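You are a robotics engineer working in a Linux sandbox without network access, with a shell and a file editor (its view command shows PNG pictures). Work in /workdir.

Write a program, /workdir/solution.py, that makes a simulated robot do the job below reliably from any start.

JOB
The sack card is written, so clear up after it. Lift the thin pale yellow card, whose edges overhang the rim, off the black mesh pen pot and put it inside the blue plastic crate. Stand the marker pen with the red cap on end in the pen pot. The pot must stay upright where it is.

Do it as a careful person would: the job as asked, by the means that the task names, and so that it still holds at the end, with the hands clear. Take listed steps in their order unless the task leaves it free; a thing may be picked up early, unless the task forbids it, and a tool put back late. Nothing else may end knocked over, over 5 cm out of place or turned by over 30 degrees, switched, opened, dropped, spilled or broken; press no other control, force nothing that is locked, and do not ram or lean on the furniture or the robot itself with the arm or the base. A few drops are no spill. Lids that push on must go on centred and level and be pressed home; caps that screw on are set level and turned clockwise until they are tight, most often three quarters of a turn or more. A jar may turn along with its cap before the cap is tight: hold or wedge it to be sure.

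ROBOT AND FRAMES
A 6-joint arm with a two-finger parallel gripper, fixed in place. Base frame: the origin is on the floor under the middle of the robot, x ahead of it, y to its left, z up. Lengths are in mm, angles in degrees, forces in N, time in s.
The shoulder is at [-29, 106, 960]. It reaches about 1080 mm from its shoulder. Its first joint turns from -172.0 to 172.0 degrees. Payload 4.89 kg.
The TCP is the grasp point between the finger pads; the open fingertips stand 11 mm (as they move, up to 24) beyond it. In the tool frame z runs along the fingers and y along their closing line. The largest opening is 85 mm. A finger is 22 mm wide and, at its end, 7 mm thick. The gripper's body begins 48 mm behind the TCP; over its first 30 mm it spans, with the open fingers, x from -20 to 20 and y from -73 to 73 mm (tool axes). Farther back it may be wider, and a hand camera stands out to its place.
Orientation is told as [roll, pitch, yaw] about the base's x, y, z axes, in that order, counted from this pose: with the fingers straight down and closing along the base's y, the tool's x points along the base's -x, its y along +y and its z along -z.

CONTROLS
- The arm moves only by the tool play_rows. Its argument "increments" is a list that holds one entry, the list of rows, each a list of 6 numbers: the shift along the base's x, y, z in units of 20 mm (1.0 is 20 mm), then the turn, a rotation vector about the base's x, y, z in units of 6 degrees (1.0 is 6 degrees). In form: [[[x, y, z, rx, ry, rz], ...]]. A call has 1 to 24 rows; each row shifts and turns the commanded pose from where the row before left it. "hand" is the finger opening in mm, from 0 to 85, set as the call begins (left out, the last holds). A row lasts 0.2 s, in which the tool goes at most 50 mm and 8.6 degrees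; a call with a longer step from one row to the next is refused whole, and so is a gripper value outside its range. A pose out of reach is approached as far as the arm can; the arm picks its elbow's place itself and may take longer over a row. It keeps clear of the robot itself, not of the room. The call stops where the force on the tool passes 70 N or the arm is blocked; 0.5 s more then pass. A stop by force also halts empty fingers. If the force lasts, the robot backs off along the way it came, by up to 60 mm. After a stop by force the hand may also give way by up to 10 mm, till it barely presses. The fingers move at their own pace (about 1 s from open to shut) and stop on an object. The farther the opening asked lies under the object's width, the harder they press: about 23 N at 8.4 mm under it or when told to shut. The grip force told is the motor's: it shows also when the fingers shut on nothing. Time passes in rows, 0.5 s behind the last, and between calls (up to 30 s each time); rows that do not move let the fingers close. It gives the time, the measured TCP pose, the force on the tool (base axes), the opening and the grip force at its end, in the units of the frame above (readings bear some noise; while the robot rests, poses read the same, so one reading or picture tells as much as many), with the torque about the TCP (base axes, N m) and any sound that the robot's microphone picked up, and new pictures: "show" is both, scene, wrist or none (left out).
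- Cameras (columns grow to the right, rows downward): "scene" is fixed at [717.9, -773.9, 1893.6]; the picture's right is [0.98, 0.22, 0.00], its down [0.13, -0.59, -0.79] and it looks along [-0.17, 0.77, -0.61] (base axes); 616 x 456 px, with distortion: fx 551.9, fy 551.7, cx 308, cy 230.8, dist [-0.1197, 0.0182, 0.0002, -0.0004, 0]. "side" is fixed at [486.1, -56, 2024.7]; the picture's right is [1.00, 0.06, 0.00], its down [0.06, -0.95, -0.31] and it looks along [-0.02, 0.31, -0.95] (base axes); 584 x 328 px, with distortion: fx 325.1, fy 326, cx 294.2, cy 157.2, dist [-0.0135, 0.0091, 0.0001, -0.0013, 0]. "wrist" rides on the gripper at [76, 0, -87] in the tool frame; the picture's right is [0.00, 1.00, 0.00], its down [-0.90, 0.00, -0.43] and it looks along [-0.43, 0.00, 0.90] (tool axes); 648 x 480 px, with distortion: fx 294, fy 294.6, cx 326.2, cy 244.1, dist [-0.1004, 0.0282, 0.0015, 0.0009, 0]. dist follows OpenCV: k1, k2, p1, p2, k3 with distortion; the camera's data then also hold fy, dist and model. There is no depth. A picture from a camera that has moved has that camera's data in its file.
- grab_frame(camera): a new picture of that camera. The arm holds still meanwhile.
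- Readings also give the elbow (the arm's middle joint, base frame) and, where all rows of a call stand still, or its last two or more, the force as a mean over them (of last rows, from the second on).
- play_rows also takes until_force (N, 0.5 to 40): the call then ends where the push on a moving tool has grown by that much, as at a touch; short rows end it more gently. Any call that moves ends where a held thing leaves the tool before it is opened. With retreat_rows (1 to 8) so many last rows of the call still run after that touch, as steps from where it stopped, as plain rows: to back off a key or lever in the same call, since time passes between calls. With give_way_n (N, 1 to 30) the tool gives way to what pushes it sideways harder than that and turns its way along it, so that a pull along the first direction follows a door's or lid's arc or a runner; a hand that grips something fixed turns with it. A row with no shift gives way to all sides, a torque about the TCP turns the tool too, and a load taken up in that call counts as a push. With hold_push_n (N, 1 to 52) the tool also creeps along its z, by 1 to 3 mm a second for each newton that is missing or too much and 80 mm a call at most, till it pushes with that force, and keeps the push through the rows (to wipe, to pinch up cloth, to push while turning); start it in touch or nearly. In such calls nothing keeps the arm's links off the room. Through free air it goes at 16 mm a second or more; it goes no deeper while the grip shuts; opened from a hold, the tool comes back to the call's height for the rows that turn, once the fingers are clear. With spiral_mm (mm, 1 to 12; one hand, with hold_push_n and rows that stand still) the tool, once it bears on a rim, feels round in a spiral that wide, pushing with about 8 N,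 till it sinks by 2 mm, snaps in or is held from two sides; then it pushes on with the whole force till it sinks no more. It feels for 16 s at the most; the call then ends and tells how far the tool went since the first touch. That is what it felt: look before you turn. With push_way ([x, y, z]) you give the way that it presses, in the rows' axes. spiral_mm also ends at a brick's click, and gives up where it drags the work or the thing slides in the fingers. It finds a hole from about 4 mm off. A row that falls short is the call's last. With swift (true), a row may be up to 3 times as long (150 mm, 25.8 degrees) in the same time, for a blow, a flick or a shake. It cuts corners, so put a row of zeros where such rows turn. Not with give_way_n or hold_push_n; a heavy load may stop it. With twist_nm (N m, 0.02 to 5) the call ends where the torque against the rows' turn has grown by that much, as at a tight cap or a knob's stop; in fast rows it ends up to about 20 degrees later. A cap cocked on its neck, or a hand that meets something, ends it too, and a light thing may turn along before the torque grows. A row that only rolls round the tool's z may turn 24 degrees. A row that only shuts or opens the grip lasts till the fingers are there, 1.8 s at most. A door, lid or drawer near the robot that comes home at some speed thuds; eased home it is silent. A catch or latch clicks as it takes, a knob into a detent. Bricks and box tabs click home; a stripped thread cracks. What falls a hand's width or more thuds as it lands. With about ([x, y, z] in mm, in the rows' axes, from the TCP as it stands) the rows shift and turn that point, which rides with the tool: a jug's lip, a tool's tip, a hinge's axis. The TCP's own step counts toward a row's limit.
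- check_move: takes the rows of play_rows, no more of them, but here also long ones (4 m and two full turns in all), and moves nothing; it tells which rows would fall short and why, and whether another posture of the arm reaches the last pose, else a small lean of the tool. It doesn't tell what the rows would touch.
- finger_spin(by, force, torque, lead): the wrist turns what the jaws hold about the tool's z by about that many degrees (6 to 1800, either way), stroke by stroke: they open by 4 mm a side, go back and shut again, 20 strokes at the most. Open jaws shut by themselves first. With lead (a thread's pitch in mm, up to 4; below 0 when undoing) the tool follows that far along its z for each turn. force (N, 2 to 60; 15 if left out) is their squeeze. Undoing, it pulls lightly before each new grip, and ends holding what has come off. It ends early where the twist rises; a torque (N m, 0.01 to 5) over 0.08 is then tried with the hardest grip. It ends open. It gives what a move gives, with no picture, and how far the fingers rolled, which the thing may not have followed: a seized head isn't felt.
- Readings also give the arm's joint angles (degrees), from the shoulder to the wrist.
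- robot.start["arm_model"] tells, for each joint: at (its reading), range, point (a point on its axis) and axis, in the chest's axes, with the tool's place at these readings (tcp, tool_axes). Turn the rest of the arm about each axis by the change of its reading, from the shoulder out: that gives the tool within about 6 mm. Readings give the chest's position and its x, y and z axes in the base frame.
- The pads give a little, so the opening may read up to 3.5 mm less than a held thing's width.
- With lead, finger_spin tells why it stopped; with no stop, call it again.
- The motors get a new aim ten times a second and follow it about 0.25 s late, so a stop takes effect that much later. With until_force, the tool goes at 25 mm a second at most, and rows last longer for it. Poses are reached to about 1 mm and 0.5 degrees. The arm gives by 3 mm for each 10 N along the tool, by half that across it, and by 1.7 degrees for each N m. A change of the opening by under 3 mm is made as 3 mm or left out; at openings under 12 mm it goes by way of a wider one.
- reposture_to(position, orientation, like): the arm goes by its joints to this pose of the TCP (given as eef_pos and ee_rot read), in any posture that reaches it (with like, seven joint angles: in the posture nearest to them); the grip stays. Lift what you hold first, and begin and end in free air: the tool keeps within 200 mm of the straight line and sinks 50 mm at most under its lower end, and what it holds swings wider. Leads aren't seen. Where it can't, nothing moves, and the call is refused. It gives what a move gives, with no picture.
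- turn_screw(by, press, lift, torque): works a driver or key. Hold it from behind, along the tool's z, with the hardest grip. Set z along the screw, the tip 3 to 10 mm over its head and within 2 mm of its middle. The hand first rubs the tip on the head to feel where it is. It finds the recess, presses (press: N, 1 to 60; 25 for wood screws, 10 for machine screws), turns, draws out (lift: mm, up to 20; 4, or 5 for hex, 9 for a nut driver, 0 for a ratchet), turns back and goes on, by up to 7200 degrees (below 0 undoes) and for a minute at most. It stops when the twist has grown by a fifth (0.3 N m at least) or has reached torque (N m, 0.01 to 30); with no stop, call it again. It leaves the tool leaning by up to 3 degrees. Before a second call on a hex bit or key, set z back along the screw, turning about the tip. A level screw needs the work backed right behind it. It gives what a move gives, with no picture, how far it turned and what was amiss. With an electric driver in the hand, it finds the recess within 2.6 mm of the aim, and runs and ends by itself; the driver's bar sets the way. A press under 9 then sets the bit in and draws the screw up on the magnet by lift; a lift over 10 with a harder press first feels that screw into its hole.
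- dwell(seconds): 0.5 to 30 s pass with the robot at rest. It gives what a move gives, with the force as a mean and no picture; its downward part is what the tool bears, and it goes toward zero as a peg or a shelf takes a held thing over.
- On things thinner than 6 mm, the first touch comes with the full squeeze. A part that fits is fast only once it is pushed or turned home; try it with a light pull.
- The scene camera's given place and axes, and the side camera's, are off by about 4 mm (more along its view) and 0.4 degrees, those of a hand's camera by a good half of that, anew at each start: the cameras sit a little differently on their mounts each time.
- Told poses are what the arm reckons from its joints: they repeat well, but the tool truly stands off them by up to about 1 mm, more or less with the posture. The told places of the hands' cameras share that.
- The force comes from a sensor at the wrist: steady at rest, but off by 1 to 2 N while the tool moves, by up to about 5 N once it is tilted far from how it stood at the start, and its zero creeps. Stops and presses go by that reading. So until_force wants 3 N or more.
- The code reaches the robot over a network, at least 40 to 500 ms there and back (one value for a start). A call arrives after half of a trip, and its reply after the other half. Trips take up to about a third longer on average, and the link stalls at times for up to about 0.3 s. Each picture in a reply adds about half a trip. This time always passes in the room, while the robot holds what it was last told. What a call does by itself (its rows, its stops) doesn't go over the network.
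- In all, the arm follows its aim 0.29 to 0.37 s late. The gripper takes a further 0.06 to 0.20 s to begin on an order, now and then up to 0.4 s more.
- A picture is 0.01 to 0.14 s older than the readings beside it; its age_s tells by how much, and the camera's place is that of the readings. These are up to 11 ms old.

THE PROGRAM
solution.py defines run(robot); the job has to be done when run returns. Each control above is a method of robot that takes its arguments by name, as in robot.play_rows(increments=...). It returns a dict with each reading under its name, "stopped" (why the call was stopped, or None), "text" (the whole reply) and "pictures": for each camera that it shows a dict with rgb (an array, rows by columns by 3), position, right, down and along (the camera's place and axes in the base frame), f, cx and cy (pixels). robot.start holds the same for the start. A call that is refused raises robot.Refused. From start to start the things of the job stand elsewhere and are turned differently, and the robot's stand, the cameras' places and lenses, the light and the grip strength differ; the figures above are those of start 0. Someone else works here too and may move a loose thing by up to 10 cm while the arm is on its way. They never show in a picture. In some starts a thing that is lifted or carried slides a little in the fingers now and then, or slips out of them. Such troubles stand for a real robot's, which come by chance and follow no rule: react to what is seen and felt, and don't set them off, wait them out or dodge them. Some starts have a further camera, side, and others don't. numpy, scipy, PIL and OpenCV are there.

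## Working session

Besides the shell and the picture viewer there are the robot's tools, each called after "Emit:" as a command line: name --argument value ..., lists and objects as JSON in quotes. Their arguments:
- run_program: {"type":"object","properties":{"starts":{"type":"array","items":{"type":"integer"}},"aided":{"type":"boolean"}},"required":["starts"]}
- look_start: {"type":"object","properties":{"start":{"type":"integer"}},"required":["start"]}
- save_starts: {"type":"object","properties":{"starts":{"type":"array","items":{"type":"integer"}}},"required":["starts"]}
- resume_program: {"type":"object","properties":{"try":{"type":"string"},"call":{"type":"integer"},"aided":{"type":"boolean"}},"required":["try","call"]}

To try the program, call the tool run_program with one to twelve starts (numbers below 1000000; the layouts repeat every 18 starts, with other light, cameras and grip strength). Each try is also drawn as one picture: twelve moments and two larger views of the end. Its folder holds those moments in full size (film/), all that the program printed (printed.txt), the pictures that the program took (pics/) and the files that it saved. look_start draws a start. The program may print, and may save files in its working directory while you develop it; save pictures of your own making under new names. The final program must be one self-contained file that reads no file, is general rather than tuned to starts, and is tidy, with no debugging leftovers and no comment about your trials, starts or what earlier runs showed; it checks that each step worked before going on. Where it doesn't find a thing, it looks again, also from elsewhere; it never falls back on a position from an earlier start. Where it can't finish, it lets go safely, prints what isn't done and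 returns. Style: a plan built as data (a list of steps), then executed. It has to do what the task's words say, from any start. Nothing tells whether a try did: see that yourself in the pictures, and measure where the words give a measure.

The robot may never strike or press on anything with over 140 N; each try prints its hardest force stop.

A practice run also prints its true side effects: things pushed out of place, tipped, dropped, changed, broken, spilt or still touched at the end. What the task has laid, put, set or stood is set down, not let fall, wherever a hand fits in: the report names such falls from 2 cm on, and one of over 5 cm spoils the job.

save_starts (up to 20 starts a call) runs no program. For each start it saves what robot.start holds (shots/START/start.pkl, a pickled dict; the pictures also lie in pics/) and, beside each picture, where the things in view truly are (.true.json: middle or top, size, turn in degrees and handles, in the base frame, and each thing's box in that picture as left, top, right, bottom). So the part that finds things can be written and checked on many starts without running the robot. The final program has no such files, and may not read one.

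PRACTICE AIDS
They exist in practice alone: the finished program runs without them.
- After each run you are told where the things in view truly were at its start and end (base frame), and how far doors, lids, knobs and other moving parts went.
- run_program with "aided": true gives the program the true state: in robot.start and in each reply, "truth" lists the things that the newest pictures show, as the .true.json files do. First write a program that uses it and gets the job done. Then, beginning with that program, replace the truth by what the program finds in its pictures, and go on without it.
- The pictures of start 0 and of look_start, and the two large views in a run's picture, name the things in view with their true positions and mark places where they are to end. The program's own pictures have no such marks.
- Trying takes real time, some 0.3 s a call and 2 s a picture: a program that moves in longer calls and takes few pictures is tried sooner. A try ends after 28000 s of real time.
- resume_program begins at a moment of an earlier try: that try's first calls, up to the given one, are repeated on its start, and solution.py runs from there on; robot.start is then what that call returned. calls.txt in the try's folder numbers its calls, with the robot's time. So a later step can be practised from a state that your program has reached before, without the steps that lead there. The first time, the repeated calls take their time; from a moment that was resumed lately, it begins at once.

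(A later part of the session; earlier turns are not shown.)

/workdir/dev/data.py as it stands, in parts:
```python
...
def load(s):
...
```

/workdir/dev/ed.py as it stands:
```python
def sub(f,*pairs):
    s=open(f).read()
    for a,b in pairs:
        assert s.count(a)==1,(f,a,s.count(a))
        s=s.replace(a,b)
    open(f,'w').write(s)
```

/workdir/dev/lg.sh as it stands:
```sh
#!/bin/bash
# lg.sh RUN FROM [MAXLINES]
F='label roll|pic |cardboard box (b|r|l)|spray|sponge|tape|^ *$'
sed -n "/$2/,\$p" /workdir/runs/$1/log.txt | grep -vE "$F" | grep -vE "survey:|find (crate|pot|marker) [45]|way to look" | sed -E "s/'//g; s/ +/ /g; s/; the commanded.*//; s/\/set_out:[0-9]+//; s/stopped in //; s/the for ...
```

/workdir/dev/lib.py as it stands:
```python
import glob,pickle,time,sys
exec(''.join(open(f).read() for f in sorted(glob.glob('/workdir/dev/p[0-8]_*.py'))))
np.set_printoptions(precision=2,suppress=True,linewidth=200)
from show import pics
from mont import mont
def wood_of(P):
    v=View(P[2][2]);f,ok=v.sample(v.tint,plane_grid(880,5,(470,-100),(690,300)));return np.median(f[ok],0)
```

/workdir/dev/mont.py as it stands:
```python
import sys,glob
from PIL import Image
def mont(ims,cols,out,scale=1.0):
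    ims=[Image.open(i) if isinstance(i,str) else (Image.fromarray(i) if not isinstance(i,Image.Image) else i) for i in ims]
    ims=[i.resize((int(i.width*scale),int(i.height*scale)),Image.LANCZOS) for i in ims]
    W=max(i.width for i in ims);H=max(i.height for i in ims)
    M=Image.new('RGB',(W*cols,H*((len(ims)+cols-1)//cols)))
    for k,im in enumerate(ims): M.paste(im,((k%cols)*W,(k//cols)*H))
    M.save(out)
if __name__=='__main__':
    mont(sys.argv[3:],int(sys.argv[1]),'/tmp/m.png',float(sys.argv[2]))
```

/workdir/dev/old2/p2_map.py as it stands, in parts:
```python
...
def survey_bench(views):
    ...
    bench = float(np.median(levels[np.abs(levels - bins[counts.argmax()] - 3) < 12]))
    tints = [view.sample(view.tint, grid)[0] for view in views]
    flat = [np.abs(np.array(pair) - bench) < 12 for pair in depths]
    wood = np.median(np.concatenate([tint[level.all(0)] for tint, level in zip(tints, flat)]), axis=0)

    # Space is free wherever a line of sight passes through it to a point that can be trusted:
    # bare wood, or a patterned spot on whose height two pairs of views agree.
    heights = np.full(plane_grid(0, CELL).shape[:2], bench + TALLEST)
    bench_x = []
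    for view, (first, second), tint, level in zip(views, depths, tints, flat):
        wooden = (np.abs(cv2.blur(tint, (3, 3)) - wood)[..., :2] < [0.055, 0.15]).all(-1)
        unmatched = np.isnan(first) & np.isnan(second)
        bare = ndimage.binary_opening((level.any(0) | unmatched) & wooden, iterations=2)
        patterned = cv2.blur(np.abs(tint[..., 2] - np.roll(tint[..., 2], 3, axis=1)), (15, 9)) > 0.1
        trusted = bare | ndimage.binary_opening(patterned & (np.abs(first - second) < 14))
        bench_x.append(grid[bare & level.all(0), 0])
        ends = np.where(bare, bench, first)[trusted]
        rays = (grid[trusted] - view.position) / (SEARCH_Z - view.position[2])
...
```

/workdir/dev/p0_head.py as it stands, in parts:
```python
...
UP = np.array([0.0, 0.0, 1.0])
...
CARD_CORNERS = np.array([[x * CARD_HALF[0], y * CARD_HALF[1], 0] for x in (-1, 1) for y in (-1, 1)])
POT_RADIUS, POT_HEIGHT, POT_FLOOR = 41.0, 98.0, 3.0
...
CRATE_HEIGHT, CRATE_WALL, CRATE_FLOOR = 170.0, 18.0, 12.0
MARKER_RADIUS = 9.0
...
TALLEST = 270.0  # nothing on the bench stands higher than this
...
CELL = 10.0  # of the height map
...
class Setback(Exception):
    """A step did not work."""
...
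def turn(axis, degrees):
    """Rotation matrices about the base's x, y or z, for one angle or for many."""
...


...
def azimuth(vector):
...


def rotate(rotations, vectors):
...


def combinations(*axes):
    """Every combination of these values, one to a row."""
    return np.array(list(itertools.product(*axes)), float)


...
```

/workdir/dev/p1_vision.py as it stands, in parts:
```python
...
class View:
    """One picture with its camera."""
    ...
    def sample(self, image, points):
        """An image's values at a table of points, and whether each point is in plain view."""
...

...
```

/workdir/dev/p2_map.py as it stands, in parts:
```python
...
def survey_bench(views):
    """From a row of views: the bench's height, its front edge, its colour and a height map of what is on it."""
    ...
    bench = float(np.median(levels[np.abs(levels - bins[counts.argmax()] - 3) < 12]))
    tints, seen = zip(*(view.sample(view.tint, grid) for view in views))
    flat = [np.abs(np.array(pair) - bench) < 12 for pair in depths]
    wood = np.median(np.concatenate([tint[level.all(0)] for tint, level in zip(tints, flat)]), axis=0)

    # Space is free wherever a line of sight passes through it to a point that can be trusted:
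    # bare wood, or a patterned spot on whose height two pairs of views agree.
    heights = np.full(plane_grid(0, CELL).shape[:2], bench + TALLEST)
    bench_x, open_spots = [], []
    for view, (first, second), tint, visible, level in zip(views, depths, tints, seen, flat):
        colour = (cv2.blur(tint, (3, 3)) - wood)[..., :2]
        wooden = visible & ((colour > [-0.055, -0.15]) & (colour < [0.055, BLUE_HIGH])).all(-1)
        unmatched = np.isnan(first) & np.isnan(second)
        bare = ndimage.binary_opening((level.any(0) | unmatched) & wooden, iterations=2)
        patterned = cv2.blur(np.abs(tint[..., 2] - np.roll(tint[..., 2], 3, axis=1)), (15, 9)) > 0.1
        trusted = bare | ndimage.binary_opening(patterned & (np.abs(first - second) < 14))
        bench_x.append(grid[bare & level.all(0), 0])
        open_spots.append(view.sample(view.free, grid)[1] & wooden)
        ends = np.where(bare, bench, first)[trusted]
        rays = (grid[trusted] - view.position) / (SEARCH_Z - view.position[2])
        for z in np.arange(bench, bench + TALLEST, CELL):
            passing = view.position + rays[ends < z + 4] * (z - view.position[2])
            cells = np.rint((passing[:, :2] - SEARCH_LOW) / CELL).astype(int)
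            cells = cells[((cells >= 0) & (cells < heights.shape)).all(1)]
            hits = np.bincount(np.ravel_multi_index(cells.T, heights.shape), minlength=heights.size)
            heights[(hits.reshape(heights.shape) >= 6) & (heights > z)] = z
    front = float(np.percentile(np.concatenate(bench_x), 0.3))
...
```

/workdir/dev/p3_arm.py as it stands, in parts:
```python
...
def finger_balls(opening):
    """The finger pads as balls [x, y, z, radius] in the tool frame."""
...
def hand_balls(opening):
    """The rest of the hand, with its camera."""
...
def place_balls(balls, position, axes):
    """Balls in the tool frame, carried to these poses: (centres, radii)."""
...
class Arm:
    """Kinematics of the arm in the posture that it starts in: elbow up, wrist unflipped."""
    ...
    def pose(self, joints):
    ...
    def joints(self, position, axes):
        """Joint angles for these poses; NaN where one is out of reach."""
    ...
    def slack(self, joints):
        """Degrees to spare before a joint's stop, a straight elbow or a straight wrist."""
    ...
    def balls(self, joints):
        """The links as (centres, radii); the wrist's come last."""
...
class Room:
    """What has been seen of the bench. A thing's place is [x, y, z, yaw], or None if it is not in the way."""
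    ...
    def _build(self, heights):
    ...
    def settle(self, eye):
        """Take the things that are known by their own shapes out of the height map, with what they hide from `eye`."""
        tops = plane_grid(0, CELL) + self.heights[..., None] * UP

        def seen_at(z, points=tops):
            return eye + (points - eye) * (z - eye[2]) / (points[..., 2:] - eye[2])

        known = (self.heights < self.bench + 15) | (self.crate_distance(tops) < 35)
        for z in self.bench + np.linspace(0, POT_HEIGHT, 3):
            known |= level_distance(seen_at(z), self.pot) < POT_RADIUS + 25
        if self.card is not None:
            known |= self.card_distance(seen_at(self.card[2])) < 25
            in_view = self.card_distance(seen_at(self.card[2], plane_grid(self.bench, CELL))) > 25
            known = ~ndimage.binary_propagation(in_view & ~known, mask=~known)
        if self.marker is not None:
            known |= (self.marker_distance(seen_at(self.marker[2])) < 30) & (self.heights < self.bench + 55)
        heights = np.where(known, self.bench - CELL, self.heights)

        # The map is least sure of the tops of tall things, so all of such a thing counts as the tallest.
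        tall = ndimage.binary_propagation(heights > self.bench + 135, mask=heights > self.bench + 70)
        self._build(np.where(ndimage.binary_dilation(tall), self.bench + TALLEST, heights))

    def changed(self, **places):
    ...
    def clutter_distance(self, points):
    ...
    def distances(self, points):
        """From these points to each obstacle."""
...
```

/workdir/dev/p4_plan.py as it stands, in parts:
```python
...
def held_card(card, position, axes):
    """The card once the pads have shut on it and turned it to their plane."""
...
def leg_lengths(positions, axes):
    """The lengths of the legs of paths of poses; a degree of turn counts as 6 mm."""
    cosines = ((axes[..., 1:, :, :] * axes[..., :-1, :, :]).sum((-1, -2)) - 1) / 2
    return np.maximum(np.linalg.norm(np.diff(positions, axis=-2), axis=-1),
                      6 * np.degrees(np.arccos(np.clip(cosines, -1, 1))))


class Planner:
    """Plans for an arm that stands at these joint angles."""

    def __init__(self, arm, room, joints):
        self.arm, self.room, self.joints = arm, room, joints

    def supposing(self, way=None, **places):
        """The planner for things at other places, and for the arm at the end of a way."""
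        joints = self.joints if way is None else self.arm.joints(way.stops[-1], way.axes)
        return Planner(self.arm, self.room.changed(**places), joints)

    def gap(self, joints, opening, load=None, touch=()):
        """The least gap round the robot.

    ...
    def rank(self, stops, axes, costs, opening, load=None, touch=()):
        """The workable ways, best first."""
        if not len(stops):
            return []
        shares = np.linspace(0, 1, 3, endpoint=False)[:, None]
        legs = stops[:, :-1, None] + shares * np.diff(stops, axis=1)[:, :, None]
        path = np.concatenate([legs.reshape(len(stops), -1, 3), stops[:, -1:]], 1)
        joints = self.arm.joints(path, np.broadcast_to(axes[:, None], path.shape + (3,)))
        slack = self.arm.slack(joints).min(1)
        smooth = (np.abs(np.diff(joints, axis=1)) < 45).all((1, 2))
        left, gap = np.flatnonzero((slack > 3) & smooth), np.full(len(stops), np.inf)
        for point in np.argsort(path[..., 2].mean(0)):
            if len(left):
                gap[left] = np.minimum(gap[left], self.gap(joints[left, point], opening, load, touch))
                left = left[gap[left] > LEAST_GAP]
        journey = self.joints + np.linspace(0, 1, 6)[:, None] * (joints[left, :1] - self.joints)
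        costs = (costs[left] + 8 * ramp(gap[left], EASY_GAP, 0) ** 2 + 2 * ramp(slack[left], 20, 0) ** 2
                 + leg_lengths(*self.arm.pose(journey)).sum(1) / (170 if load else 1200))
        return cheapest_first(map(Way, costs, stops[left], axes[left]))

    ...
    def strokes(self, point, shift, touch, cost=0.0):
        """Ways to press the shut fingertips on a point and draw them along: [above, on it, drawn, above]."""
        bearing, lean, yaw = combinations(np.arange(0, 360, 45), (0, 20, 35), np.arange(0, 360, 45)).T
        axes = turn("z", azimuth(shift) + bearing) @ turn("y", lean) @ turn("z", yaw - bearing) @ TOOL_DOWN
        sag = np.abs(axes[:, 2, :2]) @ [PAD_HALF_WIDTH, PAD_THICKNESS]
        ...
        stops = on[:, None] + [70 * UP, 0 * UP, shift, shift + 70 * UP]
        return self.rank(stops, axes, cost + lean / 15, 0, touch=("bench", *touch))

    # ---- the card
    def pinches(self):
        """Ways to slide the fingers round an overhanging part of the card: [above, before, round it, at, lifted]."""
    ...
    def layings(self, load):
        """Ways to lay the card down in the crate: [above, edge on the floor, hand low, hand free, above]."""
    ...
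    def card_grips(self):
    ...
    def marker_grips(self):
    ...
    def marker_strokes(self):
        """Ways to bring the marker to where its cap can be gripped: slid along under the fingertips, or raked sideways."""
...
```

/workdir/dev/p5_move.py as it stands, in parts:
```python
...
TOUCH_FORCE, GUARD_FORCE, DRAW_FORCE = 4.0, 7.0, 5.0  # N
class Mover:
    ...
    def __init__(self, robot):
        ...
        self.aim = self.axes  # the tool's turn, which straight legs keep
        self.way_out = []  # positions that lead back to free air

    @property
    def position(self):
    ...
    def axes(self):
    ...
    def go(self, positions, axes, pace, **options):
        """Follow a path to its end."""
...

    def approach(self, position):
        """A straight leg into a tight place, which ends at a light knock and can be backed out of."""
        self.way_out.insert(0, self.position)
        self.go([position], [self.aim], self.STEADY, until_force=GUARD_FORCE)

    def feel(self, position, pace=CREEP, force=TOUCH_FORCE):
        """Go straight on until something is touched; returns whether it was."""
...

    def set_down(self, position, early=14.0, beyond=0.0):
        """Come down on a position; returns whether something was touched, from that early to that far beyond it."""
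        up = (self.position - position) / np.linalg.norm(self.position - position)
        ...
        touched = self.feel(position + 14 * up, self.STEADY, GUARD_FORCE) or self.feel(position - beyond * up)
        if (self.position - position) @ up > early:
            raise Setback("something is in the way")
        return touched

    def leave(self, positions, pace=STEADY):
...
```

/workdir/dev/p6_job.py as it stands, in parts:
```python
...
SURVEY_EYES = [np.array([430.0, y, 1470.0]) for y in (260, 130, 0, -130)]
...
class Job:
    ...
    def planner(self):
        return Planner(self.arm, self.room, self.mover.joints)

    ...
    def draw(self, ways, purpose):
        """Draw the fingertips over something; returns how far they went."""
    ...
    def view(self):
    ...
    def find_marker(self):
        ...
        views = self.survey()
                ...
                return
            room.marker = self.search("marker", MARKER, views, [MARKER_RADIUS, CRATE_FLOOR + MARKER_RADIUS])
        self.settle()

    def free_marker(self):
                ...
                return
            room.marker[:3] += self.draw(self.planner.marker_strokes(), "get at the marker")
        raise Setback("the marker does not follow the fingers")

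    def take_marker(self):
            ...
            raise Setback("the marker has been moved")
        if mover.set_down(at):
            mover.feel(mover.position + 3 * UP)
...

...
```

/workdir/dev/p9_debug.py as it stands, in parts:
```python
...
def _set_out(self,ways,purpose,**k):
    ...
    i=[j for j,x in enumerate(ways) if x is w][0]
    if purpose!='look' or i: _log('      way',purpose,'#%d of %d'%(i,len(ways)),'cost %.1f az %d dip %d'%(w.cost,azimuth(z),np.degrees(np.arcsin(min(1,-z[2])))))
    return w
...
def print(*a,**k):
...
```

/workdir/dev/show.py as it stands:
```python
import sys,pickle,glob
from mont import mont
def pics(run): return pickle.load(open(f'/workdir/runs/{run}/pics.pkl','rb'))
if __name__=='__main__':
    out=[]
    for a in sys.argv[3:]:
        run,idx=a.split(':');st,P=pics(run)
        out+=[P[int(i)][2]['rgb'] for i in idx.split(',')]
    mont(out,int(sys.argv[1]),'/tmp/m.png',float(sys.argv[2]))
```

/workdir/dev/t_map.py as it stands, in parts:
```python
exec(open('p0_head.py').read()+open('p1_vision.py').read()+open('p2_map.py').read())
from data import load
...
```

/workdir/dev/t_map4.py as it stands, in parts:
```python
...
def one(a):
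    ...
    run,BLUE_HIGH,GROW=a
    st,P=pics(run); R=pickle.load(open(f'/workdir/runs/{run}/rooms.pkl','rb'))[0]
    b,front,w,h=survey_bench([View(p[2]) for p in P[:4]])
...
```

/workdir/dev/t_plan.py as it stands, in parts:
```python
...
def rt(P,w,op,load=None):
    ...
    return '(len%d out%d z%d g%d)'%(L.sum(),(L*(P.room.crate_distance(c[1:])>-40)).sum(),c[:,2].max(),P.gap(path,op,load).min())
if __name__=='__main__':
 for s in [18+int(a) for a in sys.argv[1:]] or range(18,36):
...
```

View /tmp/m.png

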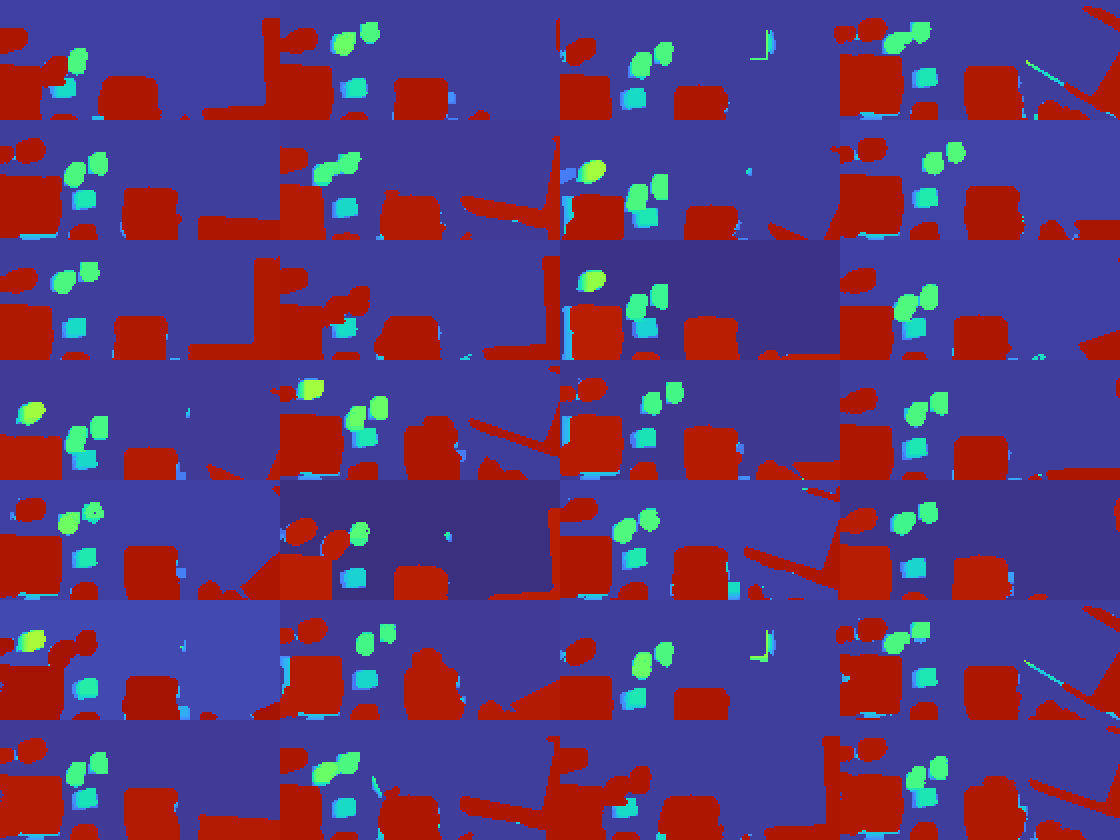

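```bash
cd /workdir/dev; python3 - <<'EOF'
from ed import sub
sub('p2_map.py',
('''    bench_x, open_spots = [], []
''','''    bench_x = []
'''),
('''BLUE_HIGH''','''0.08'''),
('''        open_spots.append(view.sample(view.free, grid)[1] & wooden)
''',''))
sub('p3_arm.py',
('''        # The map is least sure of the tops of tall things, so all of such a thing counts as the tallest.
        tall = ndimage.binary_propagation(heights > self.bench + 135, mask=heights > self.bench + 70)
        self._build(np.where(ndimage.binary_dilation(tall), self.bench + TALLEST, heights))
''','''        # The map is least sure of tall things' tops and of low things' sides, so it adds a margin to both.
        tall = ndimage.binary_dilation(ndimage.binary_propagation(heights > self.bench + 135, mask=heights > self.bench + 70))
        disc = ndimage.iterate_structure(ndimage.generate_binary_structure(2, 1), 2)
        low = ndimage.grey_dilation(np.where(known | tall, self.bench - CELL, heights + CELL), footprint=disc)
        self._build(np.where(tall, self.bench + TALLEST, low))
'''))
EOF
./lg.sh 021_start51 'TEST DROP at .*525.7' 200 | grep -vE "find_marker|HELD|survey" | head -16 | cut -c1-130; echo;  ./lg.sh 021_start49 'TEST DROP' 200 | grep -vE "survey|HELD|find_marker" | head -24| cut -c1-130; echo; grep -B9 -A1 "TEST DROP at .*565.4" ../runs/021_start48/log.txt | sed 's/  */ /g' | cut -c1-130
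```

```text
!!!!!! stand the marker on the pots floor: TEST DROP at [ 525.7 -74.6 1000.1]
 345.5 free_marker:1378/measure:1237 19 {hand: 85.0} [ 546.3 -73.4 1086.6] w 85.1 F [-0.5, 0.8, 0.1] g 0.0 
 find marker 1 [ 524.9 -116.7 889.4 83.3] score 1.00 mid [530.1 -72.5 889.4]
 350.6 take_marker:1386/_set_out:1534 17 {hand: 34.0} [ 523.1 -125.2 1018.8] w 33.6 F [-0.2, -0.2, 0.1] g 0.1 
 way grip the marker #0 of 3 cost 8.2 az 83 dip 80
 CHECK stays True score 1.00 off 1.9
 356.0 take_marker:1390 8 {until_force: 7.0} [ 524.2 -125.4 922.3] w 33.6 F [0.1, 0.9, 1.1] g 0.1 
 357.5 take_marker:1390 12 {until_force: 4.0} [ 524.4 -125.4 920.6] w 33.6 F [-0.3, 0.1, 0.2] g 0.1 row 4: touch
 359.4 take_marker:1391 5 {until_force: 4.0} [ 524.4 -125.6 924. ] w 33.6 F [-0.3, 0.3, -0.2] g 0.0 
 CHECK stays True score 0.99 off 2.3
 362.6 take_marker:1394 5 {hand: 0.0} [ 524.3 -125.5 923.9] w 0.0 F [0.0, 0.3, -0.3] g 26.0 
 T marker pen [513. -72. 888. -88. 54.]
 365.1 take_marker:1396 5 {hand: 34.0} [ 524.3 -125.5 923.9] w 34.0 F [0.0, 0.2, -0.3] g 0.2 
!!!!!! grip the marker and lift it: the fingers did not shut on the marker
 367.6 recover:1184 8 [ 523.1 -125.4 1018.9] w 34.0 F [0.1, 0.5, -0.6] g 0.2 
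 396.6 free_marker:1378/measure:1237 19 {hand: 85.0} [ 529.2 -73.6 1086.4] w 85.1 F [0.0, 0.9, 0.2] g 0.0 

!!!!!! stand the marker on the pots floor: TEST DROP at [ 569.6 260.7 1031.3]
 168.9 free_marker:1378/measure:1237 12 {hand: 85.0} [ 674.1 281.6 1229.1] w 85.2 F [0.1, 0.1, -0.3] g 0.2 
 find marker 1 [730.8 293.6 889.5 188.5] score 1.00 mid [686.7 287. 889.5]
 172.7 free_marker:1381/draw:1169 12 {hand: 0.0} [641.2 286.8 995.6] w 0.0 F [1.5, -0.3, -0.6] g 31.2 
 way get at the marker #0 of 9 cost 4.9 az -36 dip 70
 176.0 free_marker:1381/draw:1171 6 {until_force: 7.0} [640.8 286. 939.7] w 0.0 F [1.1, -0.4, -0.4] g 30.2 
 179.8 free_marker:1381/draw:1171 20 {until_force: 4.0} [640.5 285.9 922.7] w 0.0 F [0.8, -0.4, 0.1] g 30.5 row 16: touch
 185.0 free_marker:1381/draw:1174 22 {hold_push_n: 5.0, push_way: [0, 0, -1]} [533.2 269.1 906.3] w 0.0 F [4.3, 0.8, 3.1] g 30.7 
 T marker pen [684. 285. 890. 8. 54.]
 190.2 free_marker:1381/draw:1174 22 {hold_push_n: 5.0, push_way: [0, 0, -1]} [423.1 252.2 906.2] w 0.0 F [4.7, 1.2, 4.4] g 30.8 
 192.5 free_marker:1381/draw:1176 8 [422.2 252. 993.4] w 0.0 F [1.7, -0.3, -1.3] g 30.5 
 195.1 free_marker:1378/measure:1237 8 {hand: 85.0} [ 484.6 263.1 1087.4] w 85.2 F [0.0, 0.4, -1.2] g 0.1 
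 find marker 1 None
 199.1 free_marker:1378/measure:1237 14 {hand: 85.0} [ 465.2 271.1 1086.6] w 85.2 F [0.4, 0.1, -0.2] g 0.1 
 find marker 1 None
 203.2 free_marker:1378/measure:1237 14 {hand: 85.0} [ 475. 256.2 1085.8] w 85.2 F [-0.1, 0.3, -0.6] g 0.1 
 206.8 free_marker:1378/measure:1237 14 {hand: 85.0} [ 483. 242.5 1086.2] w 85.2 F [0.4, 0.2, -0.4] g 0.0 
 find marker 1 None
!!!!!! make sure that the cap can be reached: the marker is not where it was seen
 231.2 free_marker:1378/measure:1237 12 {hand: 85.0} [ 670.7 280. 1228.8] w 85.2 F [-0.3, 0.4, -0.4] g 0.1 
 find marker 1 [726.8 292.6 889.5 188.6] score 1.00 mid [682.8 285.9 889.5]
 235.1 free_marker:1381/draw:1169 12 {hand: 0.0} [636.5 285.6 995.8] w 0.0 F [1.4, -0.7, -0.8] g 29.8 
 way get at the marker #0 of 9 cost 4.9 az -36 dip 70
 238.3 free_marker:1381/draw:1171 6 {until_force: 7.0} [636.8 284.7 939.8] w 0.0 F [0.7, -0.4, 0.0] g 29.6 

 311.5 stand_marker:1405/_set_out:1534 9 {} [ 514.3 89.9 1147.7] w 17.5 F [0.4, -0.5, -0.1] g 27.6 
 TRUTH marker pen [ 564. 107. 1117. -169. 76.]
 HELD marker pen [-47.1 0.7 38.6]
 313.0 stand_marker:1405/_set_out:1534 4 {'hand': 60.0} [ 517.2 98.6 1152.2] w 60.0 F [0.0, -0.1, 0.4] g 0.1 ['heard: thud, thud, 
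 TRUTH marker pen [232. 87. 103. 9. 130.]
 314.7 stand_marker:1405/_set_out:1534 5 {'hand': 60.0} [ 517.2 98.6 1152.1] w 60.0 F [0.2, -0.5, 0.4] g 0.0 
 TRUTH marker pen [285. 94. 31. 5. 159.]
 pic 62 wrist stand_marker:1405/_set_out:1534
 pic 63 scene stand_marker:1405/_set_out:1534
!!!!!! stand the marker on the pot's floor: TEST DROP at [ 565.4 108.7 1118.3]
 318.0 find_marker:1363/survey:1254 11 {'hand': 85.0} [ 513.6 260.3 1389.2] w 85.1 F [-0.2, -0.5, -0.2] g 0.1 
```

```bash
cd /workdir/dev; python3 - <<'EOF'
from ed import sub
sub('p4_plan.py',
('''    """Plans for an arm that stands at these joint angles."""

    def __init__(self, arm, room, joints):
        self.arm, self.room, self.joints = arm, room, joints
''','''    """Plans for an arm that stands at these joint angles, and shuns the poses where the hand has knocked."""

    def __init__(self, arm, room, joints, knocks=()):
        self.arm, self.room, self.joints, self.knocks = arm, room, joints, knocks
'''),
('''self.room.changed(**places), joints)''','''self.room.changed(**places), joints, self.knocks)'''),
('''        smooth = (np.abs(np.diff(joints, axis=1)) < 45).all((1, 2))
        left, gap = np.flatnonzero((slack > 3) & smooth), np.full(len(stops), np.inf)
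''','''        usable = (slack > 3) & (np.abs(np.diff(joints, axis=1)) < 45).all((1, 2))
        for position, turned in self.knocks:
            usable &= (np.linalg.norm(path - position, axis=-1).min(1) > 30) | (angle_between(axes, turned) > 25)
        left, gap = np.flatnonzero(usable), np.full(len(stops), np.inf)
'''),
('''    cosines = ((axes[..., 1:, :, :] * axes[..., :-1, :, :]).sum((-1, -2)) - 1) / 2
    return np.maximum(np.linalg.norm(np.diff(positions, axis=-2), axis=-1),
                      6 * np.degrees(np.arccos(np.clip(cosines, -1, 1))))
''','''    return np.maximum(np.linalg.norm(np.diff(positions, axis=-2), axis=-1),
                      6 * angle_between(axes[..., 1:, :, :], axes[..., :-1, :, :]))
'''),
('''        return self.rank(stops, axes, cost + lean / 15, 0, touch=("bench", *touch))
''','''        askew = (bearing % 180 > 0) | (yaw % 90 > 0)  # such tips tend to slide off a round thing
        return self.rank(stops, axes, cost + lean / 15 * (1 + 3 * askew), 0, touch=("bench", *touch))
'''))
sub('p0_head.py',
('''def combinations(*axes):''','''def angle_between(rotations, others):
    return np.degrees(np.arccos(np.clip(((rotations * others).sum((-1, -2)) - 1) / 2, -1, 1)))


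def combinations(*axes):'''))
sub('p5_move.py',
('''        self.way_out = []  # positions that lead back to free air
''','''        self.way_out = []  # positions that lead back to free air
        self.knocks = []  # poses where the hand met something that was not foreseen
'''),
('''    def approach(self, position):
        """A straight leg into a tight place, which ends at a light knock and can be backed out of."""
        self.way_out.insert(0, self.position)
        self.go([position], [self.aim], self.STEADY, until_force=GUARD_FORCE)

''',''),
('''    def set_down(self, position, early=14.0, beyond=0.0):
''','''    def check_reached(self, position, within):
        if np.linalg.norm(self.position - position) > within:
            self.knocks.append((self.position, self.axes))
            raise Setback("something is in the way")

    def approach(self, position):
        """A straight leg into a tight place, which ends at a light knock and can be backed out of."""
        self.way_out.insert(0, self.position)
        self.feel(position, self.STEADY, GUARD_FORCE)
        self.check_reached(position, 5)

    def set_down(self, position, early, beyond=0.0):
'''),
('''        if (self.position - position) @ up > early:
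            raise Setback("something is in the way")
        return touched
''','''        self.check_reached(position, max(early, beyond + 2))
        return touched
'''))
sub('p6_job.py',
('''Planner(self.arm, self.room, self.mover.joints)''','''Planner(self.arm, self.room, self.mover.joints, self.mover.knocks)'''),
('''        if mover.set_down(at):''','''        if mover.set_down(at, early=8):'''),
('''            room.marker[:3] += self.draw(self.planner.marker_strokes(), "get at the marker")
''','''            # It may have followed all the way or not at all, so the next look is aimed halfway.
            room.marker[:3] += self.draw(self.planner.marker_strokes(), "get at the marker") / 2
'''),
('''[MARKER_RADIUS, CRATE_FLOOR + MARKER_RADIUS])''','''[MARKER_RADIUS])'''))
EOF
grep -h "take_marker:13[89]. .*until_force': 4.0" ../runs/02[01]*/log.txt | grep -c touch; grep -h "take_marker:1390 .*until_force': 4.0" ../runs/02[01]*/log.txt | grep "stopped" | sed -E 's/ +/ /g' | cut -c1-90 | head -20; grep -hE "take_card:1334.*stopped" ../runs/02[01]*/log.txt | head -3
```

```text
0
 144.1 take_marker:1390 12 {'until_force': 4.0} [516.2 151. 919.8] w 34.5 F [-0.5, -0.5, -
 155.5 take_marker:1390 12 {'until_force': 4.0} [571.1 10.2 914.1] w 34.5 F [0.7, -0.3, 0.
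 258.5 take_marker:1390 13 {'until_force': 4.0} [ 516.7 -126.4 922.8] w 34.5 F [-0.2, 0.9,
 357.5 take_marker:1390 12 {'until_force': 4.0} [ 524.4 -125.4 920.6] w 33.6 F [-0.3, 0.1,
 408.2 take_marker:1390 12 {'until_force': 4.0} [ 515.2 -124.9 921.7] w 33.6 F [0.1, 0.0, 
 458.8 take_marker:1390 12 {'until_force': 4.0} [ 514.7 -125.1 919. ] w 34.5 F [-0.2, 0.1,
 510.6 take_marker:1390 12 {'until_force': 4.0} [ 517.3 -124.8 910.8] w 34.0 F [-0.1, 0.4,
```

```bash
cd /workdir/dev; python3 - <<'EOF'
from ed import sub
sub('p5_move.py',('max(early, beyond + 2))','early)'))
EOF
cat > t_edge.py <<'EOF'
from lib import *
for run in sys.argv[1:]:
    st,PP=pics(run); R=pickle.load(open(f'/workdir/runs/{run}/rooms.pkl','rb'))[0]
    b,front,w,h=survey_bench([View(p[2]) for p in PP[:4]])
    room=Room(880.,R['front'],h).changed(**{k:R[k] for k in('pot','crate','card','marker')}); room.settle(min(SURVEY_EYES,key=lambda e:abs(e[1]-room.pot[1]))); room.marker=None
    P=Planner(Arm(st),room,np.array([10,10,80,88,90,-10.]))
    G=P.card_grips(); print(run,'from pot',G and round(G[0].cost,1))
    for yaw in (0,30,60,90,120,150):
        row=[]
        for y in (-60,120,260,400):
            ex=room.front+max(12,(turn('z',yaw)@CARD_CORNERS.T)[0].max()-45)
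            G=P.supposing(card=np.r_[ex,y,880,yaw]).card_grips(); row.append(round(G[0].cost,1) if G else None)
        print('  ',yaw,*row)
EOF
time python3 t_edge.py 019_start11 019_start14
```

```text
019_start11 from pot 20.1
   0 20.0 23.2 23.1 17.5
   30 None 17.1 None 28.0
   60 None None 17.3 15.8
   90 None None None 16.8
   120 None None 20.4 24.6
   150 20.9 None None 24.4
019_start14 from pot 16.3
   0 17.4 16.8 16.6 14.6
   30 16.6 14.4 18.6 22.7
   60 22.4 15.6 14.3 13.9
   90 21.2 16.3 14.0 14.5
   120 17.7 18.7 17.2 15.6
   150 17.6 16.4 16.8 13.8
real	4m18.859s
user	4m7.452s
sys	0m9.564s
```

```bash
cd /workdir/dev; grep -n "lifted =" old/*.py old2/*.py p4_plan.py | cut -c1-200; for r in 019_start15 019_start17 019_start22; do grep -B7 -A2 "take_card.*left the tool" ../runs/$r/log.txt | grep -E "TRUTH sack|take_card" | sed -E 's/ +/ /g' | cut -c1-70; grep -B30 "take_card.*left the tool" ../runs/$r/log.txt | grep -E "way pinch|find card" | tail -2| sed -E 's/ +/ /g'; done
```

```text
old/p6_job.py:91:        above, before, level, at, lifted = way.stops
old2/p6_job.py:63:            *way_in, at, lifted = way.stops
old2/p6_job.py:200:        above, before, around, at, lifted = way.stops
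old2/p6_job.py:259:        above, at, lifted = way.stops
p4_plan.py:249:        lifted = at - 25 * ahead[index] + (90 + room.bench + POT_HEIGHT - room.card[2]) * UP
 224.5 take_card:1326 8 {'until_force': 7.0} [300.1 266.4 895.5] w 43.
 227.6 take_card:1326 6 {'until_force': 7.0} [352.4 249.6 895.6] w 43.
 229.2 take_card:1326 4 {'until_force': 7.0} [353.6 249.8 901. ] w 43.
 231.5 take_card:1327 5 {'hand': 0.0} [353.6 249.8 901.4] w 3.1 F [-0.
 TRUTH sack card [420. 265. 887. 61. 172.]
 233.7 take_card:1330 13 {} [ 336.1 254.5 1027.4] w 0.0 F [-0.2, 1.5, 
 TRUTH sack card [396. 269. 880. 61. 180.]
 find card 1 [412.3 263.9 879.6 58.5] score 0.87 0.0s
 way pinch the card #2 of 8 cost 11.8 az -18 dip 28
 259.6 take_card:1326 8 {'until_force': 7.0} [367.5 140.3 894.9] w 44.
 263.0 take_card:1326 6 {'until_force': 7.0} [404.4 99.5 895.1] w 44.5
 264.8 take_card:1326 4 {'until_force': 7.0} [404.3 99.5 900.7] w 44.5
 267.6 take_card:1327 5 {'hand': 0.0} [404.3 99.4 902.7] w 4.5 F [-1.0
 TRUTH sack card [484. 89. 889. 24. 167.]
 270.4 take_card:1330 13 {} [ 391. 114.7 1051.5] w 0.0 F [-1.5, -0.2, 
 TRUTH sack card [460. 99. 880. 40. 180.]
 find card 1 [475.1 93. 879.2 22.1] score 0.85 0.0s
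 way pinch the card #2 of 10 cost 15.9 az -48 dip 28
 242.3 take_card:1326 8 {'until_force': 7.0} [415.3 456.9 895.4] w 44.
 245.4 take_card:1326 6 {'until_force': 7.0} [451.7 415.8 896.2] w 44.
 246.9 take_card:1326 4 {'until_force': 7.0} [452.6 415.5 900.2] w 44.
 249.2 take_card:1327 5 {'hand': 0.0} [452.8 415.7 902.2] w 4.0 F [-0.
 TRUTH sack card [ 524. 412. 888. -143. 12.]
 250.9 take_card:1330 13 {} [444.1 424.5 990.1] w 0.0 F [-2.0, -1.3, 0
 TRUTH sack card [ 518. 418. 880. -143. 0.]
 find card 1 [516.1 416.3 879.6 33.9] score 0.98 0.0s
 way pinch the card #0 of 15 cost 12.4 az -48 dip 28
```

```bash
cd /workdir/dev; python3 - <<'EOF'
from ed import sub
sub('p4_plan.py',
('''        lifted = at - 25 * ahead[index] + (90 + room.bench + POT_HEIGHT - room.card[2]) * UP
''','''        beside = room.clutter_distance(room.card[:3] + rotate(turn("z", room.card[3]), CARD_CORNERS)).min()
        lifted = at - np.clip(45 - beside, 0, 25) * ahead[index] + (90 + room.bench + POT_HEIGHT - room.card[2]) * UP
'''))
EOF
cat > t_pert.py <<'EOF'
from lib import *
from t_plan import desc,rt
from multiprocessing import Pool
def one(run):
    st,PP=pics(run); RR=pickle.load(open(f'/workdir/runs/{run}/rooms.pkl','rb')); R=RR[0]; T=PP[5][3]
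    b,front,w,h=survey_bench([View(p[2]) for p in PP[:4]]); o=[run]
    for k in range(int(sys.argv[1])):
        rng=np.random.default_rng(k); s=k>0
        room=Room(b,front,h).changed(**{n:R[n] for n in('pot','crate','card','marker')}); room.settle(min(SURVEY_EYES,key=lambda e:abs(e[1]-room.pot[1])))
        room.crate=room.crate+s*rng.uniform(-1,1,4)*[7,7,0,1.5]
        room.card=np.r_[T['sack card'][:2],b+98,T['sack card'][3]]+s*rng.uniform(-1,1,4)*[2,2,0,2]; room.pot=room.card-[0,0,98,0]
        P=Planner(Arm(st),room,np.array([10,10,80,88,90,-10.])); W=P.card_grips()
        if W:
            w=W[0];ld=held_card(room.card,w.stops[3],w.axes);Q=P.supposing(w,card=None);L=Q.layings(ld)
            o+=['| P%d c%.0f L%d'%(len(W),w.cost,len(L)),rt(Q,L[0],0,ld)]
        else: o+=['| NONE']
        if not k:
            room.card=None;G=P.marker_grips(); m='G%d c%.0f'%(len(G),G[0].cost) if G else 'strokes %d'%len(P.marker_strokes())
    return ' '.join(o+['||',m])
if __name__=='__main__':
    runs=[d.split('/')[-1] for d in sorted(glob.glob('/workdir/runs/020*'))]+['021_start%d'%s for s in range(48,54)]
    with Pool(2) as p:
        for r in p.imap(one,sys.argv[2:] or runs): print(r,flush=True)
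EOF
time python3 t_pert.py 3
```

```text
020_start36 | P16 c11 L264 (len613 out229 z1228 g36) | P17 c11 L257 (len607 out235 z1229 g36) | P18 c11 L226 (len610 out238 z1224 g35) || G5 c4
020_start37 | P22 c12 L527 (len602 out486 z1131 g40) | P22 c12 L510 (len609 out491 z1131 g40) | P26 c11 L756 (len764 out433 z1199 g38) || G4 c4
020_start38 | P19 c13 L24 (len463 out402 z1167 g32) | P23 c13 L13 (len442 out413 z1171 g32) | P21 c13 L8 (len475 out357 z1122 g36) || G2 c7
020_start39 | P22 c10 L564 (len428 out346 z1130 g40) | P19 c10 L520 (len432 out349 z1130 g40) | P22 c10 L616 (len457 out332 z1130 g43) || strokes 4
020_start40 | P24 c13 L29 (len553 out371 z1171 g79) | P19 c13 L24 (len555 out376 z1176 g79) | P23 c13 L35 (len547 out367 z1169 g79) || G8 c5
020_start41 | P19 c10 L1397 (len547 out175 z1184 g14) | P20 c10 L1348 (len550 out185 z1185 g14) | P22 c10 L1343 (len543 out164 z1182 g12) || G9 c7
020_start42 | P19 c10 L150 (len522 out235 z1127 g28) | P24 c11 L136 (len627 out189 z1219 g29) | P19 c11 L197 (len522 out234 z1127 g28) || G8 c4
020_start43 | P25 c10 L227 (len467 out321 z1179 g46) | P22 c11 L196 (len526 out377 z1289 g36) | P27 c10 L49 (len474 out251 z1184 g38) || G2 c4
020_start44 | P39 c11 L553 (len439 out245 z1130 g41) | P40 c11 L524 (len437 out251 z1130 g41) | P36 c11 L603 (len380 out214 z1129 g43) || G2 c8
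020_start45 | P16 c11 L548 (len456 out338 z1124 g39) | P15 c11 L532 (len462 out343 z1124 g39) | P21 c11 L568 (len449 out333 z1124 g39) || G6 c8
020_start46 | P22 c9 L1829 (len374 out238 z1129 g39) | P23 c10 L1754 (len527 out236 z1218 g59) | P24 c9 L1860 (len591 out185 z1129 g36) || G2 c15
020_start47 | P1 c20 L1 (len715 out613 z1124 g43) | P1 c24 L1 (len1460 out1217 z1127 g36) | P2 c20 L1 (len687 out598 z1124 g42) || G5 c4
021_start48 | P16 c12 L37 (len549 out354 z1176 g76) | P18 c13 L35 (len551 out360 z1186 g88) | P21 c12 L42 (len540 out350 z1181 g87) || G6 c5
021_start49 | P23 c14 L310 (len778 out645 z1122 g-1) | P25 c14 L326 (len1096 out462 z1126 g-1) | P24 c14 L303 (len780 out647 z1122 g-1) || strokes 10
021_start50 | P5 c17 L4 (len735 out646 z1321 g45) | P6 c17 L4 (len732 out641 z1322 g46) | P6 c16 L8 (len545 out423 z1203 g69) || G5 c5
021_start51 | P27 c10 L989 (len393 out265 z1130 g42) | P27 c10 L957 (len396 out269 z1130 g42) | P24 c11 L841 (len391 out256 z1130 g39) || G5 c5
021_start52 | P20 c10 L207 (len441 out228 z1128 g45) | P22 c11 L210 (len484 out262 z1129 g47) | P22 c11 L273 (len514 out231 z1266 g42) || G2 c6
021_start53 | P22 c12 L1401 (len656 out391 z1213 g33) | P22 c12 L1318 (len661 out404 z1213 g33) | P24 c12 L1281 (len650 out387 z1208 g33) || G2 c8
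real	5m46.350s
user	10m51.683s
sys	0m2.157s
```

```bash
cd /workdir/dev; cat > t_far.py <<'EOF'
from lib import *
run=sys.argv[1]
st,PP=pics(run); R=pickle.load(open(f'/workdir/runs/{run}/rooms.pkl','rb'))[0]; T=PP[5][3]
b,front,w,h=survey_bench([View(p[2]) for p in PP[:4]])
room=Room(b,front,h).changed(**{n:R[n] for n in('pot','crate','card','marker')}); room.settle(min(SURVEY_EYES,key=lambda e:abs(e[1]-room.pot[1])))
P=Planner(Arm(st),room,np.array([10,10,80,88,90,-10.])); print(P.arm.base,room.crate,P.arm.limits.T)
_rank=Planner.rank
def rank(self,stops,axes,costs,opening,load=None,touch=()):
    r=_rank(self,stops,axes,costs,opening,load,touch)
    if load:
        J=self.arm.joints(stops,np.broadcast_to(axes[:,None],stops.shape+(3,))); S=self.arm.slack(J); ok=S.min(1)>3; low=S[:,1:4].min(1)>3
        G=self.gap(J[low][:,1:4],opening,load,touch).min(1) if low.any() else np.zeros(0)
        print('    n',len(stops),'reach low',low.sum(),'all',ok.sum(),'low gap>8',(G>8).sum(),'>20',(G>20).sum(),'& reach',(G[ok[low]]>8).sum(),'final',len(r))
    return r
Planner.rank=rank
tried=set()
for g in P.pinches():
    ld=held_card(room.card,g.stops[3],g.axes); hold=(*np.rint(4*ld.axes[:,0]),*np.rint(ld.axes[:,2]),ld.origin[0]>0)
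    if hold in tried: continue
    tried.add(hold); print('cost %.1f az %d'%(g.cost,azimuth(g.axes[:,2])),'origin',ld.origin.round(),'x',ld.axes[:,0],'n',ld.axes[1,2]); P.supposing(g,card=None).layings(ld)
    if len(tried)>int(sys.argv[2]): break
EOF
python3 t_far.py 020_start47 11
```

```text
[ 60.1   0.  960.1] [811.   667.06 878.9  167.96] [[-170.  -95.    2.  -66. -170. -175.]
 [ 170.  112.  164.  273.  170.  175.]]
cost 3.3 az -102 origin [-48.   0.  53.] x [ 0.48 -0.   -0.88] n -1.0000000000000002
    n 10640 reach low 1226 all 760 low gap>8 0 >20 0 & reach 0 final 0
cost 3.6 az -18 origin [20.  0. 71.] x [-0.82 -0.   -0.57] n -1.0000000000000002
    n 10640 reach low 2592 all 2024 low gap>8 0 >20 0 & reach 0 final 0
cost 3.8 az -90 origin [ 8.  0. 71.] x [ 0.28 -0.   -0.96] n -1.0000000000000002
    n 10640 reach low 1264 all 757 low gap>8 0 >20 0 & reach 0 final 0
cost 3.9 az -18 origin [-20.  -0.  71.] x [ 0.82  0.   -0.57] n 1.0000000000000002
    n 10640 reach low 2948 all 2344 low gap>8 0 >20 0 & reach 0 final 0
cost 3.9 az -24 origin [16.  0. 71.] x [-0.76  0.   -0.65] n -1.0000000000000004
    n 10640 reach low 2904 all 2440 low gap>8 0 >20 0 & reach 0 final 0
    n 10640 reach low 2738 all 2243 low gap>8 0 >20 0 & reach 0 final 0
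cost 3.9 az -96 origin [ 4.  0. 71.] x [ 0.38 -0.   -0.92] n -1.0000000000000002
    n 10640 reach low 1446 all 894 low gap>8 0 >20 0 & reach 0 final 0
cost 4.0 az -96 origin [44. -0. 57.] x [-0.38  0.   -0.92] n 1.0000000000000002
    n 10640 reach low 1210 all 710 low gap>8 0 >20 0 & reach 0 final 0
cost 4.0 az -90 origin [-0.  0. 71.] x [ 0.28 -0.   -0.96] n -1.0000000000000002
    n 10640 reach low 1234 all 733 low gap>8 0 >20 0 & reach 0 final 0
cost 4.1 az -24 origin [-12.  -0.  71.] x [ 0.76  0.   -0.65] n 1.0000000000000004
    n 10640 reach low 2618 all 2213 low gap>8 0 >20 0 & reach 0 final 0
    n 10640 reach low 3086 all 2559 low gap>8 0 >20 0 & reach 0 final 0
cost 4.1 az -41 origin [-48.  -0.  53.] x [ 0.52  0.   -0.85] n 1.0000000000000002
    n 10640 reach low 1602 all 1010 low gap>8 0 >20 0 & reach 0 final 0
cost 4.1 az -12 origin [28.  0. 67.] x [-0.88 -0.   -0.48] n -1.0000000000000002
    n 10640 reach low 2390 all 1764 low gap>8 0 >20 0 & reach 0 final 0
cost 4.3 az 36 origin [-60.  -0.  24.] x [ 0.94 -0.    0.34] n 1.0
    n 10640 reach low 1166 all 749 low gap>8 2 >20 0 & reach 1 final 0
```

```bash
cd /workdir/dev; python3 - <<'EOF'
s=open('t_far.py').read()
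a=s.index("        print('    n'"); b=s.index("    return r")
s=s[:a]+'''        idx=np.flatnonzero(low)[np.argsort(-G)[:4]]
        for i in idx:
            j=J[i,1:4]; p,ax=self.arm.pose(j); parts={'arm':self.arm.balls(j),'hand':place_balls(hand_balls(opening),p,ax),'pads':place_balls(np.r_[finger_balls(opening),load.balls],p,ax)}
            res=[]
            for pn,(c,rad) in parts.items():
                for name,d in self.room.distances(c).items():
                    if pn=='pads' and name in touch: continue
                    d=(d-rad)*(2 if pn=='hand' and name in touch else 1); k=np.unravel_index(d.argmin(),d.shape); res.append((int(d.min()),pn,name,int(k[0]),int(k[1])))
            z=axes[i][:,2]; print('     ',sorted(res)[:3],'az %d dip %d slope %d'%(azimuth(z),np.degrees(np.arcsin(-z[2])),np.degrees(np.arccos(abs(axes[i][2,1])))),stops[i,1].round(),'slack',S[i].round())
'''+s[b:]
open('t_far2.py','w').write(s)
EOF
python3 t_far2.py 020_start47 3 | cut -c1-220
```

```text
[ 60.1   0.  960.1] [811.   667.06 878.9  167.96] [[-170.  -95.    2.  -66. -170. -175.]
 [ 170.  112.  164.  273.  170.  175.]]
cost 3.3 az -102 origin [-48.   0.  53.] x [ 0.48 -0.   -0.88] n -1.0000000000000002
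      [(-8, 'arm', 'crate', 2, 18), (0, 'pads', 'drawers', 2, 12), (2, 'hand', 'crate', 2, 9)] az 25 dip 52 slope 65 [ 764.  709. 1010.] slack [10. 14. 38. 44. 47.]
      [(-8, 'arm', 'crate', 2, 18), (0, 'pads', 'drawers', 2, 12), (2, 'hand', 'crate', 2, 9)] az 25 dip 52 slope 65 [ 764.  709. 1010.] slack [-1. 14. 38. 44. 25.]
      [(-9, 'arm', 'crate', 1, 14), (0, 'pads', 'drawers', 2, 12), (11, 'pads', 'crate', 0, 14)] az 70 dip 52 slope 65 [ 737.  749. 1010.] slack [-1.  6.  7.  5. -1.]
      [(-9, 'arm', 'crate', 1, 14), (0, 'pads', 'drawers', 2, 12), (11, 'pads', 'crate', 0, 14)] az 70 dip 52 slope 65 [ 737.  749. 1010.] slack [-1.  6.  7.  5.  4.]
cost 3.6 az -18 origin [20.  0. 71.] x [-0.82 -0.   -0.57] n -1.0000000000000002
      [(-6, 'hand', 'crate', 2, 2), (-2, 'arm', 'crate', 1, 13), (34, 'pads', 'crate', 2, 11)] az -3 dip 52 slope 73 [780. 653. 971.] slack [15. 14. 30. 37. 40.]
      [(-6, 'hand', 'crate', 2, 2), (-2, 'arm', 'crate', 1, 13), (34, 'pads', 'crate', 2, 11)] az -3 dip 52 slope 73 [780. 653. 971.] slack [-1. 14. 30. 37. 14.]
      [(-6, 'arm', 'crate', 1, 14), (1, 'hand', 'crate', 2, 2), (31, 'pads', 'drawers', 1, 12)] az 17 dip 54 slope 80 [753. 687. 974.] slack [23. 23. 30. 29. 28.]
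      [(-6, 'arm', 'crate', 1, 14), (1, 'hand', 'crate', 2, 2), (31, 'pads', 'drawers', 1, 12)] az 17 dip 54 slope 80 [753. 687. 974.] slack [-1. 23. 30. 29. 20.]
cost 3.8 az -90 origin [ 8.  0. 71.] x [ 0.28 -0.   -0.96] n -1.0000000000000002
      [(0, 'arm', 'crate', 2, 18), (2, 'pads', 'drawers', 1, 12), (9, 'hand', 'crate', 2, 9)] az 58 dip 60 slope 65 [ 722.  736. 1007.] slack [-1.  8. 33. 32. 12.]
      [(0, 'arm', 'crate', 2, 18), (2, 'pads', 'drawers', 1, 12), (9, 'hand', 'crate', 2, 9)] az 58 dip 60 slope 65 [ 722.  736. 1007.] slack [-5.  8. 33. 32. 31.]
      [(0, 'arm', 'crate', 2, 18), (2, 'pads', 'drawers', 1, 12), (7, 'hand', 'crate', 1, 9)] az 58 dip 60 slope 65 [ 699.  741. 1007.] slack [-1. 15. 34. 33. 19.]
      [(0, 'arm', 'crate', 2, 18), (2, 'pads', 'drawers', 1, 12), (7, 'hand', 'crate', 1, 9)] az 58 dip 60 slope 65 [ 699.  741. 1007.] slack [ 7. 15. 34. 33. 32.]
cost 3.9 az -18 origin [-20.  -0.  71.] x [ 0.82  0.   -0.57] n 1.0000000000000002
      [(-8, 'arm', 'crate', 1, 14), (-3, 'hand', 'crate', 2, 11), (11, 'pads', 'crate', 0, 12)] az 47 dip 54 slope 80 [761. 703. 974.] slack [-1. 23. 30. 31.  4.]
      [(-8, 'arm', 'crate', 1, 14), (-3, 'hand', 'crate', 2, 11), (11, 'pads', 'crate', 0, 12)] az 47 dip 54 slope 80 [761. 703. 974.] slack [24. 23. 30. 31. 36.]
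      [(-8, 'hand', 'crate', 2, 11), (-2, 'arm', 'crate', 1, 13), (34, 'pads', 'crate', 2, 2)] az -3 dip 52 slope 73 [780. 653. 971.] slack [15. 14. 30. 37. 40.]
      [(-8, 'hand', 'crate', 2, 11), (-2, 'arm', 'crate', 1, 13), (34, 'pads', 'crate', 2, 2)] az -3 dip 52 slope 73 [780. 653. 971.] slack [-1. 14. 30. 37. 14.]
```

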